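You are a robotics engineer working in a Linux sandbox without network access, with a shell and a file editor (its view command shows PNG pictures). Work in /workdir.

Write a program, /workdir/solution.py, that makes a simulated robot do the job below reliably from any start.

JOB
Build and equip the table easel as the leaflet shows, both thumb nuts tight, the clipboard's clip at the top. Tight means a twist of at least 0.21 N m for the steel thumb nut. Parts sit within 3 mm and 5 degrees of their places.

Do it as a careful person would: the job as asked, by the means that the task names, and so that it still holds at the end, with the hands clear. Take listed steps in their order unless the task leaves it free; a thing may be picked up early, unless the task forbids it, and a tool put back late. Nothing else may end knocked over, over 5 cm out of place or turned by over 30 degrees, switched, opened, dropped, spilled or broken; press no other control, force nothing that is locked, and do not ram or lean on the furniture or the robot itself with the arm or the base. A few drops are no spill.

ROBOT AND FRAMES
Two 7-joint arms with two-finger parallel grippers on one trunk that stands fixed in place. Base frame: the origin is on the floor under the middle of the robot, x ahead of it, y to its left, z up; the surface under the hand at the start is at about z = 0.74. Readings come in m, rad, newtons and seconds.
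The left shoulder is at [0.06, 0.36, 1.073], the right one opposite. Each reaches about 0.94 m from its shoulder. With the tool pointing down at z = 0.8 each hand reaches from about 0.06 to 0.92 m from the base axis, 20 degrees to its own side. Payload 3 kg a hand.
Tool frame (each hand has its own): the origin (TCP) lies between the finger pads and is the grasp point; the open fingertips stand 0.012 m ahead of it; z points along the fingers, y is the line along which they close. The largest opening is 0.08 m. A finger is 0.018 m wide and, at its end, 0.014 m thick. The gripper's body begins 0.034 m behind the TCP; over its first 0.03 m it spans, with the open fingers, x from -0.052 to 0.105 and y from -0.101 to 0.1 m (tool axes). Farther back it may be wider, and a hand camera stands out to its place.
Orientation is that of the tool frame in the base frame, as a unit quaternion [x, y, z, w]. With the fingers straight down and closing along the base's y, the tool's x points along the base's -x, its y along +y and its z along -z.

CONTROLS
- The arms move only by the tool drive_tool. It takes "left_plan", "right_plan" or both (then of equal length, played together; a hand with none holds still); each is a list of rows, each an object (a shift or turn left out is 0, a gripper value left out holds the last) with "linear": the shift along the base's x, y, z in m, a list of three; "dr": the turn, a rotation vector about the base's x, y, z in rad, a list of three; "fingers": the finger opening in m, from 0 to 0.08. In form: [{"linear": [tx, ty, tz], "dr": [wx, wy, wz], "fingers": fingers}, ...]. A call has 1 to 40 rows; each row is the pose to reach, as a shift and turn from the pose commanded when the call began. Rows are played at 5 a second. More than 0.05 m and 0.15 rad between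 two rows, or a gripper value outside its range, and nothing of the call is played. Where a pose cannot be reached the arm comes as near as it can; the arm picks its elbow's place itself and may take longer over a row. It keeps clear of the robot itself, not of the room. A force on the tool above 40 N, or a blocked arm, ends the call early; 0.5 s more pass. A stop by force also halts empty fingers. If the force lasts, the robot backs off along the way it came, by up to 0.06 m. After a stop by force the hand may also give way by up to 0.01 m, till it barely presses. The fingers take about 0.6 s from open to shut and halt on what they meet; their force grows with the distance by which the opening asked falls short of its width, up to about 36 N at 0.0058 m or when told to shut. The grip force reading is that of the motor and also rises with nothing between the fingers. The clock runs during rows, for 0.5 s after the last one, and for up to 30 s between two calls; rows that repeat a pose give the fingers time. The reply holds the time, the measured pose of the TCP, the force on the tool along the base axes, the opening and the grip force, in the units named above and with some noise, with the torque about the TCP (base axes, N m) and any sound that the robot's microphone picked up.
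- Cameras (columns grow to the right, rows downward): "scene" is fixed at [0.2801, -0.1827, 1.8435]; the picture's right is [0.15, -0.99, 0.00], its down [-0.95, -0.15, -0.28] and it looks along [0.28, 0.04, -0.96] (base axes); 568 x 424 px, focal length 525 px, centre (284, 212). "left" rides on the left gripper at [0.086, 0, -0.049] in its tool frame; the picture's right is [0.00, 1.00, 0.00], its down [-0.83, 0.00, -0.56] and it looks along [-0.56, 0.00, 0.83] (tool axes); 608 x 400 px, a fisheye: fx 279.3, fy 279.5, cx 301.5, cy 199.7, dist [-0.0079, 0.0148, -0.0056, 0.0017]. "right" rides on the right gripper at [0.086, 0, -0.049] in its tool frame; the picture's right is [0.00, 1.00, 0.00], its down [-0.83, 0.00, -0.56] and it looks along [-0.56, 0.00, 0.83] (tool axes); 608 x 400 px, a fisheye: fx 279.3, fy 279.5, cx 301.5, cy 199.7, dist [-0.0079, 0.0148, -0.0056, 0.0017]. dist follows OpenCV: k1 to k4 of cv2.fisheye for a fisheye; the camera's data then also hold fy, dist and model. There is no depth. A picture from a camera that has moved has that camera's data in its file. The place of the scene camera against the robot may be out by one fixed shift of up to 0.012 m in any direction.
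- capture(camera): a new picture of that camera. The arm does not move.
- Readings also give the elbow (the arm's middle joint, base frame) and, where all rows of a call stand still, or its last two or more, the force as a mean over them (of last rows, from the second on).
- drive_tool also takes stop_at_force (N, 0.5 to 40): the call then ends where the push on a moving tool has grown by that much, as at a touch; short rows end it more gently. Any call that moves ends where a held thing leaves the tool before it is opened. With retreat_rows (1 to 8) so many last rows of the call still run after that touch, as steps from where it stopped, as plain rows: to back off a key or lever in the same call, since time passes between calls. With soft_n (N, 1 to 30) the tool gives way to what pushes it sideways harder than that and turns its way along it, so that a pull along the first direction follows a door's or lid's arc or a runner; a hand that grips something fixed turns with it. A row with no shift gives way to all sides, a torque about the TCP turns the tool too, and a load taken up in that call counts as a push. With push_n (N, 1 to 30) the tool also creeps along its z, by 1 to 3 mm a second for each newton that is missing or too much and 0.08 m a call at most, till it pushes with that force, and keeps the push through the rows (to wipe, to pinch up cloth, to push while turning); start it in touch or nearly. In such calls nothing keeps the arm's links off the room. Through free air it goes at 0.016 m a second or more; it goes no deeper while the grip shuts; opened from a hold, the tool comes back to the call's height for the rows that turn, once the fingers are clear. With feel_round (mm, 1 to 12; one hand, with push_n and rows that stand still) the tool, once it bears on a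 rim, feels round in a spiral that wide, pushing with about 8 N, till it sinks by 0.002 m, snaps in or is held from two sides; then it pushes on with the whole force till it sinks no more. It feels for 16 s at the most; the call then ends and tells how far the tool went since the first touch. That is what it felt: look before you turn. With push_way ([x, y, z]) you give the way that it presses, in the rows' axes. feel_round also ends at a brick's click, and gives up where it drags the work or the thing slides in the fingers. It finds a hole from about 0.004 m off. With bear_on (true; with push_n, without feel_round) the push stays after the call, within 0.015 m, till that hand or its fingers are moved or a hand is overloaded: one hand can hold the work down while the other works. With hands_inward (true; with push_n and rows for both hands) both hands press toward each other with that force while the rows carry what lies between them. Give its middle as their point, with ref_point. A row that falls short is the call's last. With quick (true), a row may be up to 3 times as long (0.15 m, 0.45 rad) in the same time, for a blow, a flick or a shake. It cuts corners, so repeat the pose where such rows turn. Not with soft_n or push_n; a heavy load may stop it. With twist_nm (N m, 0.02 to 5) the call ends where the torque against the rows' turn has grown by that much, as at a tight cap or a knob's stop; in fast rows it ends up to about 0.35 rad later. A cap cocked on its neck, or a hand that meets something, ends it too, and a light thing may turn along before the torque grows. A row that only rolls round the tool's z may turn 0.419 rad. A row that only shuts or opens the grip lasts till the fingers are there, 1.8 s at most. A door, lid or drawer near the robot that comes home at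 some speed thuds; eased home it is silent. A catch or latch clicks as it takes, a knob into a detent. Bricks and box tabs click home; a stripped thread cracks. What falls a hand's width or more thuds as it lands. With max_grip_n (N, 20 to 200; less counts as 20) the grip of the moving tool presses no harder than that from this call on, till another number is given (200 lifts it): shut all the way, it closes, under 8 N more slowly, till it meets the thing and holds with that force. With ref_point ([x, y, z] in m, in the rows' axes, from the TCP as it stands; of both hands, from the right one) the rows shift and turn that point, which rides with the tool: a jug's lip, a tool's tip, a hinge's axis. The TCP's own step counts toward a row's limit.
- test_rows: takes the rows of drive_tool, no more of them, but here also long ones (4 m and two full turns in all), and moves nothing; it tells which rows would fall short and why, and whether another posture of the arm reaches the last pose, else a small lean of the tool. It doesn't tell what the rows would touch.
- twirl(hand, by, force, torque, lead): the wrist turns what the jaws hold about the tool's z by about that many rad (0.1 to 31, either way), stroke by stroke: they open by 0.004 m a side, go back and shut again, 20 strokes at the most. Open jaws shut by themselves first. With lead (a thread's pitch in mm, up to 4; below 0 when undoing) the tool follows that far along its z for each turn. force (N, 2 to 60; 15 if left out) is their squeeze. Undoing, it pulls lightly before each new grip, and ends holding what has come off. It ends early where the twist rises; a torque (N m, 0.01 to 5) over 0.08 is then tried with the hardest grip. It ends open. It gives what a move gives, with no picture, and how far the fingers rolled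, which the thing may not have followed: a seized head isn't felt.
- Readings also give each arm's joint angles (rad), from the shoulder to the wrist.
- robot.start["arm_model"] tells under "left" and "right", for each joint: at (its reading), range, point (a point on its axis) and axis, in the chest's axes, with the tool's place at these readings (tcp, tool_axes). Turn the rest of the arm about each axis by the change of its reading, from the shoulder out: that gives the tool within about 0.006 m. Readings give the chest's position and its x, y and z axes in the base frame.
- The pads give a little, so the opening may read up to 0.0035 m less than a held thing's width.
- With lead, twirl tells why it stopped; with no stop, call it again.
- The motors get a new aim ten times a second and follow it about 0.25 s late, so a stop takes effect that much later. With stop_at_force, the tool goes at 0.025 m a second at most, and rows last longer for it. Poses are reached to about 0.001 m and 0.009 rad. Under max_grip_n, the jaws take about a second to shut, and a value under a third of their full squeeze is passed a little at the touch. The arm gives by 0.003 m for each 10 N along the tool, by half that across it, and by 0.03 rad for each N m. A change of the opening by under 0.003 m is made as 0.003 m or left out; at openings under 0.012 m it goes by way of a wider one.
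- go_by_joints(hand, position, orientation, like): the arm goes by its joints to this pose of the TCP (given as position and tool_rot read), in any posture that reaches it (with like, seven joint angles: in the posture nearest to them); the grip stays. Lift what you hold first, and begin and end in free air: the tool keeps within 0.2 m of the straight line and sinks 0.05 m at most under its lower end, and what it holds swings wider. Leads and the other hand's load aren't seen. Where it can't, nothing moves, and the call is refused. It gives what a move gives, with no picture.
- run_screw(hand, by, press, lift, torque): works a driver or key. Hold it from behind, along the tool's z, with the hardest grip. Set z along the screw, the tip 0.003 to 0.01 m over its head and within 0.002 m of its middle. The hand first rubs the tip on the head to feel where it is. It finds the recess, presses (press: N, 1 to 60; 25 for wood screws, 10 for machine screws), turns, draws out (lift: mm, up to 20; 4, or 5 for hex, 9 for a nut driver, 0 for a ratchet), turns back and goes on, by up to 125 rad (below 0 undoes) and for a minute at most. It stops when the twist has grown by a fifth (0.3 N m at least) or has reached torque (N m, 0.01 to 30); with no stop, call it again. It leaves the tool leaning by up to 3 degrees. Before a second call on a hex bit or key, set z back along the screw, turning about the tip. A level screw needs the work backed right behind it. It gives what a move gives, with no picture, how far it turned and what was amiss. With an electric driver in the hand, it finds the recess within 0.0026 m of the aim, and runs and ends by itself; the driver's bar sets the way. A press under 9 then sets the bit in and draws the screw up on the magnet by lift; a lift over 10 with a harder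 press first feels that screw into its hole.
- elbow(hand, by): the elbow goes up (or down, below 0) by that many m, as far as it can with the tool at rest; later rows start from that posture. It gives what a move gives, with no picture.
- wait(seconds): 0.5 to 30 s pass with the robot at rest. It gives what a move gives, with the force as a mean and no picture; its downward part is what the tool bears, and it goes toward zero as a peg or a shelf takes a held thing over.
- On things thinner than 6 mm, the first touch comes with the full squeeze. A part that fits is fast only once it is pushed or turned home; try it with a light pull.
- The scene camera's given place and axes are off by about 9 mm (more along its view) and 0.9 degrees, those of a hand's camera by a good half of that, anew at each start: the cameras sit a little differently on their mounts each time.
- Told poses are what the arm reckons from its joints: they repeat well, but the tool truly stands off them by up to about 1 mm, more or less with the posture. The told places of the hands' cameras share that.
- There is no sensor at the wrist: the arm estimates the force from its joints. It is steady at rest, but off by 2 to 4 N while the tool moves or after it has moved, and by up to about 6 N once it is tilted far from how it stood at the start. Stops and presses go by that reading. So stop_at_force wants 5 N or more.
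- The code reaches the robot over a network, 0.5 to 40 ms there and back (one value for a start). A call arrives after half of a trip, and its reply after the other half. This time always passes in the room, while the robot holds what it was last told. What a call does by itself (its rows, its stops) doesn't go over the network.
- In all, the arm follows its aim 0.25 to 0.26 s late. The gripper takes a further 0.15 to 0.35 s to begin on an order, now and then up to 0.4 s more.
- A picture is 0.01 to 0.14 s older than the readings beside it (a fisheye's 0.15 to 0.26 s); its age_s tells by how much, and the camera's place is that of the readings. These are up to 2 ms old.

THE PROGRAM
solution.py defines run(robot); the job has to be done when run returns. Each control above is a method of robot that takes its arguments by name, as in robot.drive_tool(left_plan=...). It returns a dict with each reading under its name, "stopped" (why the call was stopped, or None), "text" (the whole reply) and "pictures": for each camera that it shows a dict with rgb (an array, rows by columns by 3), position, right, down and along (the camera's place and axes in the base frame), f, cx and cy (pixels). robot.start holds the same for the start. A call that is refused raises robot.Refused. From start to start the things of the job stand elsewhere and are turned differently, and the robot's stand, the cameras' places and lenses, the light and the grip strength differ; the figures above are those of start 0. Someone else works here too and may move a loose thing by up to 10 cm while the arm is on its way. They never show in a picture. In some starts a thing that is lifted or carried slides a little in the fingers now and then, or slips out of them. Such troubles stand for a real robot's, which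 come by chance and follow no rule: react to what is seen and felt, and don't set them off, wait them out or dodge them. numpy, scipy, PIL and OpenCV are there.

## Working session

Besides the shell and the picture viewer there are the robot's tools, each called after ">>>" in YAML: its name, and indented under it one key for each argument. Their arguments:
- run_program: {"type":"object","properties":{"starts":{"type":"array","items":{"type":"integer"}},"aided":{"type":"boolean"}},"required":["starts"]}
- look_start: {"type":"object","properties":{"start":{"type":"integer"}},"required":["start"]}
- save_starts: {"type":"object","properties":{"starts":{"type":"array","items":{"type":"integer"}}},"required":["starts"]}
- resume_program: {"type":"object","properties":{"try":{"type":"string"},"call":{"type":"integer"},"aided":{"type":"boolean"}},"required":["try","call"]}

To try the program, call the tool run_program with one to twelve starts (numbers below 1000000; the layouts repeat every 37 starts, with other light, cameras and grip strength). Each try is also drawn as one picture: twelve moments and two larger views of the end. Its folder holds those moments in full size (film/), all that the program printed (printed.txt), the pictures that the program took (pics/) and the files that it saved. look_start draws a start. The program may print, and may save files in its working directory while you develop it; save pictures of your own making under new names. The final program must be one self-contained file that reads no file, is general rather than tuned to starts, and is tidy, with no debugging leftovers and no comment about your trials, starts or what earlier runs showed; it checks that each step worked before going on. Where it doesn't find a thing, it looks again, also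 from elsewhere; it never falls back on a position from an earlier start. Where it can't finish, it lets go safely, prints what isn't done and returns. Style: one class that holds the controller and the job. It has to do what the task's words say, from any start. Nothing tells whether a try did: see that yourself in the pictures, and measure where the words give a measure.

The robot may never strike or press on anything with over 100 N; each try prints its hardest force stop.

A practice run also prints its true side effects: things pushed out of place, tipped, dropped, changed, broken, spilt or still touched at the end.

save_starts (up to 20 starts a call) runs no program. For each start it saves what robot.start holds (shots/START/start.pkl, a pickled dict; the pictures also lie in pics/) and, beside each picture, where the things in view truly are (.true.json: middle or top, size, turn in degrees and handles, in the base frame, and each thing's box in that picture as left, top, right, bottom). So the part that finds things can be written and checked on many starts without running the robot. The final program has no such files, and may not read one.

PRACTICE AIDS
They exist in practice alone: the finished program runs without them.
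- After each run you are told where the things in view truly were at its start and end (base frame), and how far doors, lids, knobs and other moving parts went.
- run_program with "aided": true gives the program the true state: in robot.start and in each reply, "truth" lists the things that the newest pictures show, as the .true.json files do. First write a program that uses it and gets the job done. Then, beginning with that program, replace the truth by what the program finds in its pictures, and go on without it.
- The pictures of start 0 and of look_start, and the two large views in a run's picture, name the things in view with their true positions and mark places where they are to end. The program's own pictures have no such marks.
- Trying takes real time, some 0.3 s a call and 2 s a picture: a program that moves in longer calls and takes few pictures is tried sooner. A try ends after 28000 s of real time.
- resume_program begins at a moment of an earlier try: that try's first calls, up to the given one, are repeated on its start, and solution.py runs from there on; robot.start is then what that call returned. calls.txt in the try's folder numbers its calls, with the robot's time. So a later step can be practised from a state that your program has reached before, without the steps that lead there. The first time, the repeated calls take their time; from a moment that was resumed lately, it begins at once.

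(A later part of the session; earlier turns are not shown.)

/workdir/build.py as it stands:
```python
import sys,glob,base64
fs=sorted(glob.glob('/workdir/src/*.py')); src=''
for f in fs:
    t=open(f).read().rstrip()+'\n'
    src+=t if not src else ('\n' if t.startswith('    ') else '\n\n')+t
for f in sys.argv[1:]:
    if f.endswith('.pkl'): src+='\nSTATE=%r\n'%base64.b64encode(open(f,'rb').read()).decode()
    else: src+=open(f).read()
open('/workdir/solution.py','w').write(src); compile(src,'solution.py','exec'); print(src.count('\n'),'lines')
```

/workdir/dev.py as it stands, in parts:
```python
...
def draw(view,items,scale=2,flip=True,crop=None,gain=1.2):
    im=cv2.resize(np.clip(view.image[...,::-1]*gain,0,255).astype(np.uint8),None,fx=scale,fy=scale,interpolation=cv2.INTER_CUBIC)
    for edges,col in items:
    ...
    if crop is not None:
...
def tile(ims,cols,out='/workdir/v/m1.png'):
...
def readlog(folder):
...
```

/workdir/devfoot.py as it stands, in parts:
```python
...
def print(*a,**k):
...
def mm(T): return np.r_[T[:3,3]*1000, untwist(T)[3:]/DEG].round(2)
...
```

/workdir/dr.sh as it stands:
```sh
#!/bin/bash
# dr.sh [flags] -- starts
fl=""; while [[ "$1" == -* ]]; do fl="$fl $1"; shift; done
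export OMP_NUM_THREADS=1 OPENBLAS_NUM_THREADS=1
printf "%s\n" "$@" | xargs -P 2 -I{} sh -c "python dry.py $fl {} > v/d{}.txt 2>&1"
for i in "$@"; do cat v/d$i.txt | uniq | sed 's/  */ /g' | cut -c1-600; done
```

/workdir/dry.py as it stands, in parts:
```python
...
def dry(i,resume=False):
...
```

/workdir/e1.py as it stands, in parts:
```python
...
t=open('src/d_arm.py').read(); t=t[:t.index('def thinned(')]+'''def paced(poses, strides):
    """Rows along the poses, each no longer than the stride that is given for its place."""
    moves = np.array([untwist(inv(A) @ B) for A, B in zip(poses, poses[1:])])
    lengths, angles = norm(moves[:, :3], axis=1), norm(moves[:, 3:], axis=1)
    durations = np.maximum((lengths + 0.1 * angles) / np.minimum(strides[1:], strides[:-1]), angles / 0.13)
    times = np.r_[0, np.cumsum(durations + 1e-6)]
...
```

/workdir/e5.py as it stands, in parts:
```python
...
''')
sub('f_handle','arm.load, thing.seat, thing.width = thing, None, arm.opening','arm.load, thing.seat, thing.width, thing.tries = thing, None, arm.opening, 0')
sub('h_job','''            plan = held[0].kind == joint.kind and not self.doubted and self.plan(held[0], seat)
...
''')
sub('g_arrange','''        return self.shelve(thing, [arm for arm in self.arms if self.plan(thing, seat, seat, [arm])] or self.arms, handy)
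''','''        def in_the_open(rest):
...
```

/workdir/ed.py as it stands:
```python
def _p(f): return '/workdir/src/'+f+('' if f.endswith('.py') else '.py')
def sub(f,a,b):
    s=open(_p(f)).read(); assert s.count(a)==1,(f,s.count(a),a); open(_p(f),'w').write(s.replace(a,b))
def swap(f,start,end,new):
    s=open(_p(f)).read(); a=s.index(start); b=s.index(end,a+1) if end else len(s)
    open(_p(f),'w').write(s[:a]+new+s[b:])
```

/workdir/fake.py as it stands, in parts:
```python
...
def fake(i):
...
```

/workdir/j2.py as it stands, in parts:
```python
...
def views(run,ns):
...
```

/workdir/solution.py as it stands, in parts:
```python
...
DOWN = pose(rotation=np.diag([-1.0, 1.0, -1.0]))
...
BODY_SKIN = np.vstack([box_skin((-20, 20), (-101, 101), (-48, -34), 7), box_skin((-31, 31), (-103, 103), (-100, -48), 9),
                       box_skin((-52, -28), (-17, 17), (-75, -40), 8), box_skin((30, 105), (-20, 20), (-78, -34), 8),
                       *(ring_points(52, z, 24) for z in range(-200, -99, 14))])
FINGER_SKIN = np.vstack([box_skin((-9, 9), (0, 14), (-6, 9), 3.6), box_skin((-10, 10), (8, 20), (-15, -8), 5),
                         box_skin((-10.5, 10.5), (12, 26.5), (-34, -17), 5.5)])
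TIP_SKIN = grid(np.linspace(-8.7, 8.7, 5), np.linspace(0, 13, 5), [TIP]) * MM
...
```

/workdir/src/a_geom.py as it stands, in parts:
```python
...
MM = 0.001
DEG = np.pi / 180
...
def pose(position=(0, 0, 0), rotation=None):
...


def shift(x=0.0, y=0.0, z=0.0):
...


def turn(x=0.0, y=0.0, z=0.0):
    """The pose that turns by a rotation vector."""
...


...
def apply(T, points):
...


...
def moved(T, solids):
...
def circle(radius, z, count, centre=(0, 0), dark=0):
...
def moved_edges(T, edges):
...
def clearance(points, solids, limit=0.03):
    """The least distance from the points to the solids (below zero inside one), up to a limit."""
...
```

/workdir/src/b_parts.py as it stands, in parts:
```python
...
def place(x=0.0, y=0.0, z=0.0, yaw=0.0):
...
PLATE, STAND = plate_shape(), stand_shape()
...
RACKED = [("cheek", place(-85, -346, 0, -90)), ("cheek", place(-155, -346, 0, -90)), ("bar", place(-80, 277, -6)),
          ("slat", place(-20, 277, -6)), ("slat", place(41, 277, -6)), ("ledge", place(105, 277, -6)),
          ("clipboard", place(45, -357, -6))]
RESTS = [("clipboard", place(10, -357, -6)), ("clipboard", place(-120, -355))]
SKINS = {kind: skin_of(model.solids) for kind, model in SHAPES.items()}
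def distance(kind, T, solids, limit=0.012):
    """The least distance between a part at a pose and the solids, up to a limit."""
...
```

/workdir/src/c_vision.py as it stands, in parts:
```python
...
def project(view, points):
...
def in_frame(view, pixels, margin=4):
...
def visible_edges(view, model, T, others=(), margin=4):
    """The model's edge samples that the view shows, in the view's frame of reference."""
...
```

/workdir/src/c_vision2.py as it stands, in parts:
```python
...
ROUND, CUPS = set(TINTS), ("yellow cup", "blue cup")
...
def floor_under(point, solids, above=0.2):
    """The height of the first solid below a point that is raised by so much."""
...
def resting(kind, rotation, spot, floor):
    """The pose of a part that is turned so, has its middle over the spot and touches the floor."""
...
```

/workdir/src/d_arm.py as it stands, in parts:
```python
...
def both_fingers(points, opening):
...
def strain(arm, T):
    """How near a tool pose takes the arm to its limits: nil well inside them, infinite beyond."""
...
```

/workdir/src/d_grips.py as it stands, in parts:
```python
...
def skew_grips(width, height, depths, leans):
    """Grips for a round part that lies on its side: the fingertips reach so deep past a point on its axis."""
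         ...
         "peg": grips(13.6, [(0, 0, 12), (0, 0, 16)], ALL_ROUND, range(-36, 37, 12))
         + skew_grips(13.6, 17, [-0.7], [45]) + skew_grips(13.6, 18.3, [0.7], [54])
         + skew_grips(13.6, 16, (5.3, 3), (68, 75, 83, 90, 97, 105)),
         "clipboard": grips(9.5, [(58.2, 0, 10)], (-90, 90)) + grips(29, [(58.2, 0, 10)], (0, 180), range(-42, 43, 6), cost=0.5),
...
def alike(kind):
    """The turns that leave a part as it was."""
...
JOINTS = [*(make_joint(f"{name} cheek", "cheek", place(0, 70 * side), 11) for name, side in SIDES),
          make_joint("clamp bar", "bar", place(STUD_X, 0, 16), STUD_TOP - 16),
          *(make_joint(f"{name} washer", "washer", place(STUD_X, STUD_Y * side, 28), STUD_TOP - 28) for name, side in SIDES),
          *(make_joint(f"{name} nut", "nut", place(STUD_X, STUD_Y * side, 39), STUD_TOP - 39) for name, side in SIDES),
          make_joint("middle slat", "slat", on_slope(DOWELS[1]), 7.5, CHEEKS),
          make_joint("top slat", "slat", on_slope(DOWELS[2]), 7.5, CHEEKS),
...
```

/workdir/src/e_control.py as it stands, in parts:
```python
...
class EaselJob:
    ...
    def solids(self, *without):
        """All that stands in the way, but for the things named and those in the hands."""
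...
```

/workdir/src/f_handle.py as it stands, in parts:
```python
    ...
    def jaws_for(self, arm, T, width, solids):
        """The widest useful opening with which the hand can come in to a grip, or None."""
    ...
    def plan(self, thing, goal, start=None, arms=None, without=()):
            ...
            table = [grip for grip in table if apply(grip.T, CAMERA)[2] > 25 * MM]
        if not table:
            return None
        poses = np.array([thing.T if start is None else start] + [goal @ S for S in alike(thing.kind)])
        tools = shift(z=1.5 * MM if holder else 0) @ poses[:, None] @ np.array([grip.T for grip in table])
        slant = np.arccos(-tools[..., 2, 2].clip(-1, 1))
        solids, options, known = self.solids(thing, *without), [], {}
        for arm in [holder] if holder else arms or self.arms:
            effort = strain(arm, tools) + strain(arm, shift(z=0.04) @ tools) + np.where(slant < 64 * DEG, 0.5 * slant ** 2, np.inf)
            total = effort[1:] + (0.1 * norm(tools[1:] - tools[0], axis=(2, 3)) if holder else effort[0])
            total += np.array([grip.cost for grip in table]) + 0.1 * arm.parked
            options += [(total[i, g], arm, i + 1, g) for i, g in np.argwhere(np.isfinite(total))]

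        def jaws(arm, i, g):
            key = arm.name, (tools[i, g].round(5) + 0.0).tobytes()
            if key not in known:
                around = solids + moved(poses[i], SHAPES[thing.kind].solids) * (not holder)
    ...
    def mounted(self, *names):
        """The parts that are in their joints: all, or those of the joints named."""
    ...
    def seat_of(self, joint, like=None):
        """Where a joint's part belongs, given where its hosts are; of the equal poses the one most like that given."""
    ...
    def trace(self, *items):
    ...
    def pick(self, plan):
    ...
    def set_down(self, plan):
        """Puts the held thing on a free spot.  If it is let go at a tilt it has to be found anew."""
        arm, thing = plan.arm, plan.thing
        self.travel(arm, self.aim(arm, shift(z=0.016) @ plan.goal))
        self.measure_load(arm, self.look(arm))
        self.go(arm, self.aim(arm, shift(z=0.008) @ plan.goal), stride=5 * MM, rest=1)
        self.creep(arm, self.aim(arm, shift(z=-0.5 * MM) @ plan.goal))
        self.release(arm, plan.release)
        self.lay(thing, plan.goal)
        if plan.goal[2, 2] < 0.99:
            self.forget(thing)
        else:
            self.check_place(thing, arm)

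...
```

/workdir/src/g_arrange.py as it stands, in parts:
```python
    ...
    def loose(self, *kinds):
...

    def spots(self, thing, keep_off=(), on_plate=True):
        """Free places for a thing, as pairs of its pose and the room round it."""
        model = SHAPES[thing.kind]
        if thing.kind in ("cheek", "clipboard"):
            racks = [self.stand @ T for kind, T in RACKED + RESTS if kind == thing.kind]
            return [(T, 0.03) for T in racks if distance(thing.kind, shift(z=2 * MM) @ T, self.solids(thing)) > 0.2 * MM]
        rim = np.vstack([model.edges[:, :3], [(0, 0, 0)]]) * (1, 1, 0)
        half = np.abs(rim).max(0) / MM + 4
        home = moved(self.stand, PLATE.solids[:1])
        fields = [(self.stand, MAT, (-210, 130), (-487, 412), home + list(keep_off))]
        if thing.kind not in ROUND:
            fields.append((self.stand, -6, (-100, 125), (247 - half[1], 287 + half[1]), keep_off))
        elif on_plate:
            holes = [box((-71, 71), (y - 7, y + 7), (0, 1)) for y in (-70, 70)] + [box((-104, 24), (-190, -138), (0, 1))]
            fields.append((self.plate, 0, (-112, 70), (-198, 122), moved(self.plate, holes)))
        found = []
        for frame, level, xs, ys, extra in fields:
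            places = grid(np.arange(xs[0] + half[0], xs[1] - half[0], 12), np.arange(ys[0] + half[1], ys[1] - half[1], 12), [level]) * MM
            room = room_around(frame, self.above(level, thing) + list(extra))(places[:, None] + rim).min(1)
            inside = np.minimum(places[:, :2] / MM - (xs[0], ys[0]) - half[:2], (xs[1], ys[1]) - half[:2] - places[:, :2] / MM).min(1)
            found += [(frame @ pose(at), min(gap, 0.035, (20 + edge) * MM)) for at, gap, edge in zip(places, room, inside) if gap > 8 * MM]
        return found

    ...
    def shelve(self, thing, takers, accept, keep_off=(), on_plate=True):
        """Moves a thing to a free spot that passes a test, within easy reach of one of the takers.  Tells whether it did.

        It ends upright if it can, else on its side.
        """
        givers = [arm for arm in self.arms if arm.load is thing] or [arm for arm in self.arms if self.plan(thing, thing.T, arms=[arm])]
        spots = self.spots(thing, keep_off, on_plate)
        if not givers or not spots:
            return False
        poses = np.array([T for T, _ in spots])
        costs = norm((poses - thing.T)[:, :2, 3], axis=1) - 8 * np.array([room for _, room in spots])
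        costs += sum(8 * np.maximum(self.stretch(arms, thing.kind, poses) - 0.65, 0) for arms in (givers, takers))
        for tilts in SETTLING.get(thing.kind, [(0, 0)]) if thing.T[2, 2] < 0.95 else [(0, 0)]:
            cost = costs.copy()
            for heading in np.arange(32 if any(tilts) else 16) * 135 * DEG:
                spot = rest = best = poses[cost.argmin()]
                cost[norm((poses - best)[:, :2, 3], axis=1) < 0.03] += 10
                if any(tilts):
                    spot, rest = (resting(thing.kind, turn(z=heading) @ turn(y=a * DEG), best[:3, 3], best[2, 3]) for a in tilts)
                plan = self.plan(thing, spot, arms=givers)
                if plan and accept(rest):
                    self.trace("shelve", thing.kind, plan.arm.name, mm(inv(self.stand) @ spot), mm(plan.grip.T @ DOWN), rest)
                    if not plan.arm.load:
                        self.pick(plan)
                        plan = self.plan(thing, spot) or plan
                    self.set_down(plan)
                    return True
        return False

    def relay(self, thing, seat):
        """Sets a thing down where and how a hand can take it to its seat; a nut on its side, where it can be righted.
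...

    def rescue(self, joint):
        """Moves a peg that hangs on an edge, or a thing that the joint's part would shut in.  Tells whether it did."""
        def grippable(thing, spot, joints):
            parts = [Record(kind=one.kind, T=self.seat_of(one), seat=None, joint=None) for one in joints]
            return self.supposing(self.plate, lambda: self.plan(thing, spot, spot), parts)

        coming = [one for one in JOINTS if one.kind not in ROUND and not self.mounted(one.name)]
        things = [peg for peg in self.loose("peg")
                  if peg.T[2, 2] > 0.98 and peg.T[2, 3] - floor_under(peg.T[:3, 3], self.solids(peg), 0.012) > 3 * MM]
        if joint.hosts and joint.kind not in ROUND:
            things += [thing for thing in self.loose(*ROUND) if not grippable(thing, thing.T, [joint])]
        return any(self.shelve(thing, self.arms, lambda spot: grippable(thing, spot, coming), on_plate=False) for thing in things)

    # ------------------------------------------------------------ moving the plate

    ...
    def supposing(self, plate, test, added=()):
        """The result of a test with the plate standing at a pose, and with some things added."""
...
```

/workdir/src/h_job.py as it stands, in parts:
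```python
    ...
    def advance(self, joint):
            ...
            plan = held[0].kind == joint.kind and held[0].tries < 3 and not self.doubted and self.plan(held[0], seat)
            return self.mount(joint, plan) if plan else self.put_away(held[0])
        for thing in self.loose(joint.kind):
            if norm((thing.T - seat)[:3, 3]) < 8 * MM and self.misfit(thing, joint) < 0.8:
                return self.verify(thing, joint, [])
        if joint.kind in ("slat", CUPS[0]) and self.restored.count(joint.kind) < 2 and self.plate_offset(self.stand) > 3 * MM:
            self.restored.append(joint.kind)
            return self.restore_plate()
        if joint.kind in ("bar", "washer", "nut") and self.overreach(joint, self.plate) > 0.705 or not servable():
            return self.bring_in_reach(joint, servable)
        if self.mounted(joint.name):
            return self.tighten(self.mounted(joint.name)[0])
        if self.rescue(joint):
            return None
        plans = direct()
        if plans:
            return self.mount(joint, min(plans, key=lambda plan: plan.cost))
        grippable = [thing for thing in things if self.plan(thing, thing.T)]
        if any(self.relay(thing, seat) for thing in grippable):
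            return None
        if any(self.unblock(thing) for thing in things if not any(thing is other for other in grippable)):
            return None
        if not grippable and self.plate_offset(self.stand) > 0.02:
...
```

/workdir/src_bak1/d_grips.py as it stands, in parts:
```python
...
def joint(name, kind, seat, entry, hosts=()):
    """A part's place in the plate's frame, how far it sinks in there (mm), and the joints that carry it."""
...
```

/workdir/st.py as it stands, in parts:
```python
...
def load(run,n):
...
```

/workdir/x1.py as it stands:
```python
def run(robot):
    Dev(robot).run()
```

```bash
cd /workdir; cat > j3.py <<'E'
from st import *
j=dry(16,True); peg=j.loose('peg')[0]; j.things=[t for t in j.things if t.joint or t.kind in('clipboard','leaflet')]
S0=j.stand.copy()
def H(a,h,d): return [g for g in skew_grips(13.6,h,[d],[a]) if apply(g.T,CAMERA)[2]>0.05][:1]
# pick on flat ground
for a in (60,63,66,68,70):
  for h,d in ((16,5.3),(17,4),(18,3),(19,2.5),(20,2.5)):
    g=H(a,h,d)[0]; T=resting('peg',turn(z=np.pi/2)@turn(y=np.pi/2),apply(j.stand,(-0.06,0.27,0)),j.stand[2,3]-0.016); out=[]
    for S in alike('peg'):
        W=T@S@g.T
        if abs(W[2,1])<0.01 and W[2,2]<0: out.append((round(1000*clearance(apply(W,both_fingers(TIP_SKIN,0.02)),moved(j.stand,STAND.solids[:1]),0.01),1),round(1000*clearance(apply(W,BODY_SKIN),moved(j.stand,STAND.solids[:1]),0.05),1)))
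    U=g.T; print(a,h,d,'pick tip/body',out,'place body',round(1000*apply(U,BODY_SKIN)[:,2].min(),1),'fing',round(1000*apply(U,both_fingers(FINGER_SKIN,.02))[:,2].min(),1),'low pt',(apply(U,BODY_SKIN)[apply(U,BODY_SKIN)[:,2].argmin()]*1000).round())
E
python j3.py
```

```text
60 16 5.3 pick tip/body [(np.float64(-2.3), np.float64(-4.0))] place body -5.5 fing 7.2 low pt [ 67. -17.  -6.]
60 17 4 pick tip/body [(np.float64(-1.1), np.float64(-3.6))] place body -3.9 fing 8.9 low pt [ 68. -17.  -4.]
60 18 3 pick tip/body [(np.float64(-0.3), np.float64(-4.4))] place body -2.4 fing 10.4 low pt [ 69. -17.  -2.]
60 19 2.5 pick tip/body [(np.float64(0.2), np.float64(-4.1))] place body -1.1 fing 11.6 low pt [ 69. -17.  -1.]
60 20 2.5 pick tip/body [(np.float64(0.2), np.float64(-4.1))] place body -0.1 fing 12.6 low pt [ 69. -17.  -0.]
63 16 5.3 pick tip/body [(np.float64(-2.0), np.float64(-4.5))] place body -9.0 fing 7.1 low pt [ 65. -17.  -9.]
63 17 4 pick tip/body [(np.float64(-0.8), np.float64(-3.3))] place body -7.4 fing 8.7 low pt [ 67. -17.  -7.]
63 18 3 pick tip/body [(np.float64(0.0), np.float64(-2.4))] place body -6.0 fing 10.1 low pt [ 68. -17.  -6.]
63 19 2.5 pick tip/body [(np.float64(0.5), np.float64(-2.0))] place body -4.7 fing 11.3 low pt [ 68. -17.  -5.]
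63 20 2.5 pick tip/body [(np.float64(0.5), np.float64(-2.0))] place body -3.7 fing 12.3 low pt [ 68. -17.  -4.]
66 16 5.3 pick tip/body [(np.float64(-1.7), np.float64(1.4))] place body -12.4 fing 7.0 low pt [ 64. -17. -12.]
66 17 4 pick tip/body [(np.float64(-0.5), np.float64(2.6))] place body -10.9 fing 8.5 low pt [ 65. -17. -11.]
66 18 3 pick tip/body [(np.float64(0.4), np.float64(3.5))] place body -9.5 fing 9.9 low pt [ 66. -17.  -9.]
66 19 2.5 pick tip/body [(np.float64(0.8), np.float64(4.0))] place body -8.2 fing 11.1 low pt [ 67. -17.  -8.]
66 20 2.5 pick tip/body [(np.float64(0.8), np.float64(4.0))] place body -7.2 fing 12.1 low pt [ 67. -17.  -7.]
68 16 5.3 pick tip/body [(np.float64(-1.5), np.float64(5.4))] place body -14.6 fing 6.9 low pt [ 63. -17. -15.]
68 17 4 pick tip/body [(np.float64(-0.3), np.float64(6.6))] place body -13.1 fing 8.4 low pt [ 64. -17. -13.]
68 18 3 pick tip/body [(np.float64(0.6), np.float64(7.5))] place body -11.7 fing 9.8 low pt [ 65. -17. -12.]
68 19 2.5 pick tip/body [(np.float64(1.1), np.float64(7.9))] place body -10.6 fing 11.0 low pt [ 66. -17. -11.]
68 20 2.5 pick tip/body [(np.float64(1.1), np.float64(7.9))] place body -9.6 fing 12.0 low pt [ 66. -17. -10.]
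70 16 5.3 pick tip/body [(np.float64(-1.3), np.float64(9.3))] place body -16.8 fing 6.9 low pt [ 62. -17. -17.]
70 17 4 pick tip/body [(np.float64(-0.1), np.float64(10.5))] place body -15.3 fing 8.3 low pt [ 63. -17. -15.]
70 18 3 pick tip/body [(np.float64(0.9), np.float64(11.4))] place body -14.0 fing 9.6 low pt [ 64. -17. -14.]
70 19 2.5 pick tip/body [(np.float64(1.3), np.float64(11.9))] place body -12.8 fing 10.8 low pt [ 65. -17. -13.]
70 20 2.5 pick tip/body [(np.float64(1.3), np.float64(11.9))] place body -11.8 fing 11.8 low pt [ 65. -17. -12.]
```

```bash
cd /workdir; cat > j3.py <<'E'
from st import *
j=dry(16,True); j.things=[t for t in j.things if t.joint or t.kind in('clipboard','leaflet')]
g=[g for g in skew_grips(13.6,18,[3],[66]) if apply(g.T,CAMERA)[2]>0.05][0]
P={'wall':(-40,-186,0),'zone':(40,-186,0),'post':(80,-164,20),'blk-':(-175,-204,-2),'blk0':(-175,-167,-2),'blk+':(-175,-130,-2),'h1+':(-143,-270,0),'h1-':(-143,-422,0),'h2+':(-73,-270,0),'h2-':(-73,-422,0),'h2m':(-73,-346,0),'h1m':(-167,-346,0),'front':(-104,0,0),'lf':(-104,112,0),'lr':(90,112,0),'corner':(-104,-192,0)}
ys=sorted({int(round(1000*fake(i).stand[1,3])) for i in range(37)}); print(ys)
for kx,ky in ((575,-127),(625,-77),(675,-127),(725,-77),(775,-127),(825,-77)):
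    D=pose((kx*MM,ky*MM,j.stand[2,3]))@inv(j.stand); j.stand=D@j.stand; j.plate=D@j.plate
    for t in j.things: t.T=D@t.T
    S=j.solids(); out=[]
    for name,p in P.items():
        U=j.stand@place(*p)
        for a in j.arms:
            Ts=np.array([U@R@g.T for R in alike('peg')]); e=strain(a,Ts)+strain(a,shift(z=.04)@Ts)
            ok=[(round(float(e[i]),1),15*i) for i in np.argsort(e) if np.isfinite(e[i]) and j.jaws_for(a,Ts[i],g.width,S)]
            if ok: out.append(f'{name}/{a.name[0]}:{len(ok)}@{ok[0][1]}={ok[0][0]}')
    print(kx,ky,' '.join(out))
E
python j3.py
```

```text
[-177, -127, -77, -27, 23]
575 -127 post/r:2@270=0.3 blk-/r:1@255=1.2 blk0/l:2@195=1.9 blk0/r:1@255=2.0 blk+/l:3@210=1.2 blk+/r:1@135=2.2 h1-/r:8@300=0.0 h2-/r:6@300=0.0 h1m/r:2@240=0.5 corner/r:1@315=0.0
625 -77 post/r:2@270=0.5 blk-/l:2@195=1.8 blk-/r:1@255=1.7 blk0/l:2@210=1.1 blk+/l:3@210=0.5 blk+/r:1@135=1.4 h1-/r:8@300=0.0 h2-/r:5@270=0.0 h1m/r:1@240=1.2 lr/l:1@90=1.4 corner/r:1@315=0.0
675 -127 post/r:2@270=0.3 blk-/r:1@255=1.0 blk0/l:2@195=2.8 blk0/r:1@255=1.5 blk+/l:2@195=1.6 h1-/r:8@285=0.0 h2-/r:6@270=0.0 h1m/r:1@240=0.8 lr/l:1@90=1.4 corner/r:1@315=0.0
725 -77 post/r:2@270=0.9 blk-/l:2@195=3.0 blk-/r:1@255=1.6 blk0/l:1@195=1.7 blk+/l:2@210=1.0 h1-/r:7@270=0.0 h2-/r:4@270=0.0 h1m/r:1@240=1.4 corner/r:1@315=0.0
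775 -127 post/r:2@255=1.5 blk-/r:1@255=1.0 blk0/l:1@180=4.0 blk0/r:1@255=1.4 blk+/l:1@195=2.9 h1-/r:5@270=0.0 h2-/r:4@255=0.1 h1m/r:1@240=1.0
825 -77 post/r:1@240=2.6 blk-/r:1@255=1.4 blk0/r:1@255=1.7 blk+/l:1@195=2.1 h1-/r:4@270=0.0 h2-/r:2@255=0.3 h1m/r:1@240=1.5
```

```bash
cd /workdir; cat > j4.py <<'E'
from j2 import *
import dev
j=load('027_start53',766); vs=views('027_start53',[int(x.split('_')[-1][:-4]) for x in glob.glob('runs/027_start53/view_*.pkl')][:0] or sorted(int(x.split('_')[-1][:-4]) for x in glob.glob('runs/027_start53/view_*.pkl'))[250:330])
p=apply(j.stand,(-0.12,-0.42,0)); vs=sorted([v for v in vs if in_frame(v,project(v,p),60)],key=lambda v:norm(v.T[:3,3]-p))[:2]
E=moved_edges(j.stand,STAND.edges); pts=moved_edges(j.stand,np.vstack([circle(3,0,12,(x,-422)) for x in(-146,-76)]))
dev.tile([dev.draw(v,[(visible_edges(v,STAND,j.stand),(0,0,255)),(pts,(0,255,0))],scale=3,crop=(p,100)) for v in vs],2); print([(v.n,norm(v.T[:3,3]-p)) for v in vs])
E
python j4.py
```

```text
[(910, np.float64(0.21006276855852582)), (789, np.float64(0.21047461990606917))]
```

View /workdir/v/m1.png

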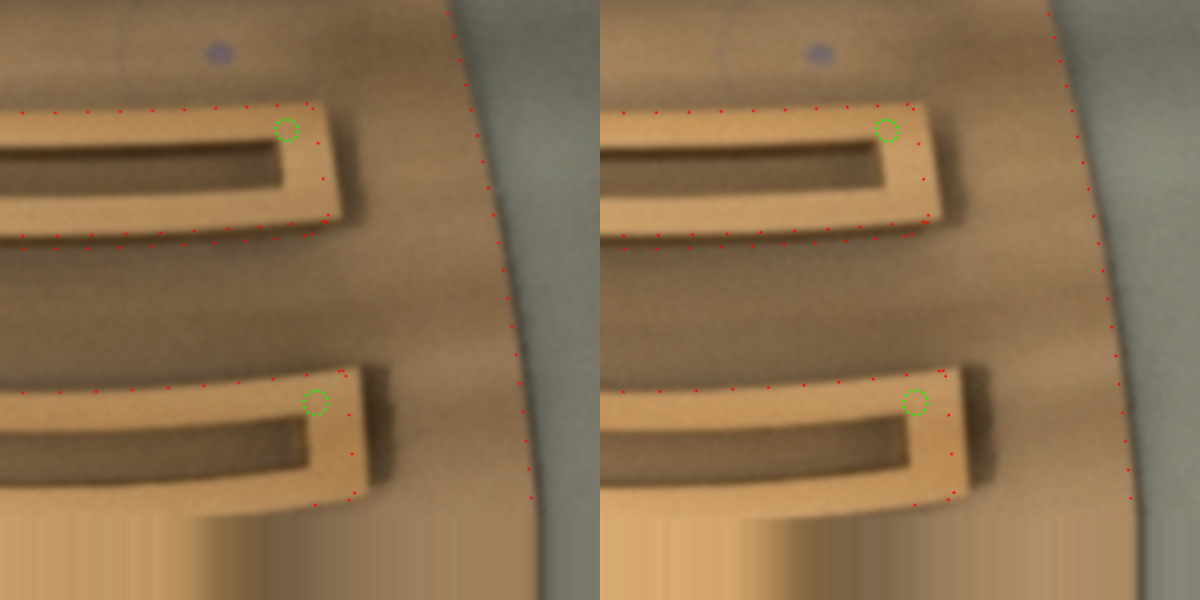

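```bash
cd /workdir; for r in runs/02[67]*; do echo -n "$r: "; grep "\] cheek  " $r/trace.txt | awk 'NR==1||NR==3' | sed 's/.* d //; s/doubt.*//; s/  */ /g' | tr '\n' ' '; grep -m1 "\] clipboard " $r/trace.txt | sed 's/.* d //; s/doubt.*//; s/  */ /g'; echo; done | grep . 
```

```text
runs/026_start0: 
runs/026_start14: 
runs/026_start16: 
runs/026_start20: 
runs/026_start6: 
runs/026_start9: 
runs/027_start38: [ 0.67 -0.2 -0.01 0.11 0.14 0.04]  [ 1.05 -0.3 0.1 0.13 -0.21 0.02]  [-0.48 -0.48 0.8 0.02 0.04 -0.06] 
runs/027_start40: [ 1.01 -1.05 0.07 -0.05 0.23 -0.01]  [ 0.93 -0.24 -0.69 0.11 -0.28 0.03]  [-0.89 -1.26 0.83 0.06 0.05 -0.04] 
runs/027_start43: [ 1.88 -0.16 0.23 0.1 -0.25 0.06]  [ 1.19 -0.44 -0.71 0.08 -0.22 -0.05]  [-0.02 -1.65 1.11 -0.16 0.02 -0.02] 
runs/027_start51: [ 0.77 -0.4 0.57 0.02 0.15 0.04]  [-0.05 -0.2 -0.29 0.09 0.11 -0.1 ]  
runs/027_start53: [0.66 0.3 0.11 0.24 0.26 0.04]  [ 1.77 0.29 -0.1 0.17 -0.45 0.1 ]  [ 0.24 -1.25 1.01 -0.05 0.34 -0.02] 
runs/027_start57: [-0.17 1.29 -0.17 0.38 -0.08 0.02]  [ 0.71 0.96 0.32 0.18 -0.02 0.08]  grep: runs/026_start0/trace.txt: No such file or directory
grep: runs/026_start0/trace.txt: No such file or directory
grep: runs/026_start14/trace.txt: No such file or directory
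grep: runs/026_start14/trace.txt: No such file or directory
grep: runs/026_start16/trace.txt: No such file or directory
grep: runs/026_start16/trace.txt: No such file or directory
grep: runs/026_start20/trace.txt: No such file or directory
grep: runs/026_start20/trace.txt: No such file or directory
grep: runs/026_start6/trace.txt: No such file or directory
grep: runs/026_start6/trace.txt: No such file or directory
grep: runs/026_start9/trace.txt: No such file or directory
grep: runs/026_start9/trace.txt: No such file or directory
```

```bash
cd /workdir; cat > e9.py <<'E'
from ed import *
sub('b_parts','''("clipboard", place(-120, -355))]''','''("clipboard", place(-120, -355)),
         ("peg", place(-148, -425)), ("peg", place(-78, -425))]''')
sub('d_grips','''skew_grips(13.6, 18.3, [0.7], [54])
         + skew_grips(13.6, 16, (5.3, 3), (68, 75, 83, 90, 97, 105))''','''skew_grips(13.6, 18.3, [0.7], [54]) + skew_grips(13.6, 18, [3], [66.5])
         + skew_grips(13.6, 16, (5.3, 3), (75, 83, 90, 97, 105))''')
sub('f_handle','slant < 64 * DEG','slant < 69 * DEG')
sub('g_arrange','''    def spots(self, thing''','''    def rests(self, thing):
        """The free ones among the places that are set aside for a thing."""
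        poses = [self.stand @ T for kind, T in RACKED + RESTS if kind == thing.kind]
        return [T for T in poses if distance(thing.kind, shift(z=2 * MM) @ T, self.solids(thing)) > 0.2 * MM]

    def spots(self, thing''')
sub('g_arrange','''            racks = [self.stand @ T for kind, T in RACKED + RESTS if kind == thing.kind]
            return [(T, 0.03) for T in racks if distance(thing.kind, shift(z=2 * MM) @ T, self.solids(thing)) > 0.2 * MM]
''','''            return [(T, 0.03) for T in self.rests(thing)]
''')
sub('g_arrange','''                    if not plan.arm.load:
                        self.pick(plan)
                        plan = self.plan(thing, spot) or plan
                    self.set_down(plan)
                    return True
''','''                    self.set_down(plan)
                    return True
''')
sub('f_handle','''        """Puts the held thing on a free spot.  If it is let go at a tilt it has to be found anew."""
        arm, thing = plan.arm, plan.thing
''','''        """Takes a thing to a free spot.  If it is let go at a tilt it has to be found anew."""
        arm, thing = plan.arm, plan.thing
        if not arm.load:
            self.pick(plan)
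            plan = self.plan(thing, plan.goal) or plan
''')
swap('g_arrange','    def rescue(self, joint):','    # ------------------------------------------------------------ moving the plate','''    def stand_up(self, peg):
        """Stands a lying peg on the end of an empty holder, beside which the hand can come down flat.

        The peg may have to be relaid first.  Tells whether it was moved.
        """
        for rest in self.rests(peg)[:1]:
            plan = self.plan(peg, rest)
            if not plan:
                return self.relay(peg, rest)
            self.trace("shelve", "peg up", plan.arm.name, mm(inv(self.stand) @ rest), mm(plan.grip.T @ DOWN), rest)
            self.set_down(plan)
            return True
        return False

    def rescue(self, joint):
        """Moves a peg that lies or hangs on an edge, or a thing that the joint's part would shut in.  Tells whether it did."""
        def grippable(thing, spot, joints):
            parts = [Record(kind=one.kind, T=self.seat_of(one), seat=None, joint=None) for one in joints]
            return self.supposing(self.plate, lambda: self.plan(thing, spot, spot), parts)

        pegs = self.loose("peg")
        if joint.kind != "cheek" and any(self.stand_up(peg) for peg in pegs if peg.T[2, 2] < 0.5):
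            return True
        things = [peg for peg in pegs if peg.T[2, 2] > 0.98 and peg.T[2, 3] - floor_under(peg.T[:3, 3], self.solids(peg), 0.012) > 3 * MM]
        if joint.hosts and joint.kind not in ROUND:
            things += [thing for thing in self.loose(*ROUND) if not grippable(thing, thing.T, [joint])]
        coming = [one for one in JOINTS if one.kind not in ROUND and not self.mounted(one.name)]
        return any(self.shelve(thing, self.arms, lambda spot: grippable(thing, spot, coming), on_plate=False) for thing in things)

''')
sub('h_job','''        if self.rescue(joint):
            return None
''','')
sub('h_job','''        if joint.kind in ("bar", "washer", "nut") and''','''        if self.rescue(joint):
            return None
        if joint.kind in ("bar", "washer", "nut") and''')
E
python e9.py; time ./dr.sh 16 20
```

```text
16 [725. -77.]
The easel is built and equipped.
 t=1053 cpu=117 shelve peg r [-199 -222 -9] tilt [ 69. 69. -69.]; shelve peg up r [-148 -425 0]; PLATE [-40. -55. 0.]; shelve peg r [-199 -248 -16]; by r [ 10 -70 54] 0.035; PLATE [0. 0. 0.]; by r [ 10 -70 54] 0.035; shelve blue cup l [-169 250 -16]
20 [ 675. -127.]
The easel is built and equipped.
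 t=977 cpu=102 shelve peg r [-127 -224 -16]; drag washer l [ 8. 18.]; shelve washer l [-87 176 -16]
real	1m58.388s
user	3m40.554s
sys	0m0.657s
```

```bash
cd /workdir; python - <<'E'
from dev import *
import collections
L=readlog('runs/027_start40'); print(collections.Counter((n,len(r.get('pictures') or {})) for n,kw,r in L))
E
python build.py devfoot.py x1.py; du -sh runs; df -h /workdir | tail -1
```

```text
Counter({('drive_tool', 0): 462, ('capture', 1): 225, ('start', 3): 1})
2213 lines
4.3G	runs
/dev/vda        252G  5.9G   76G   8% /
```

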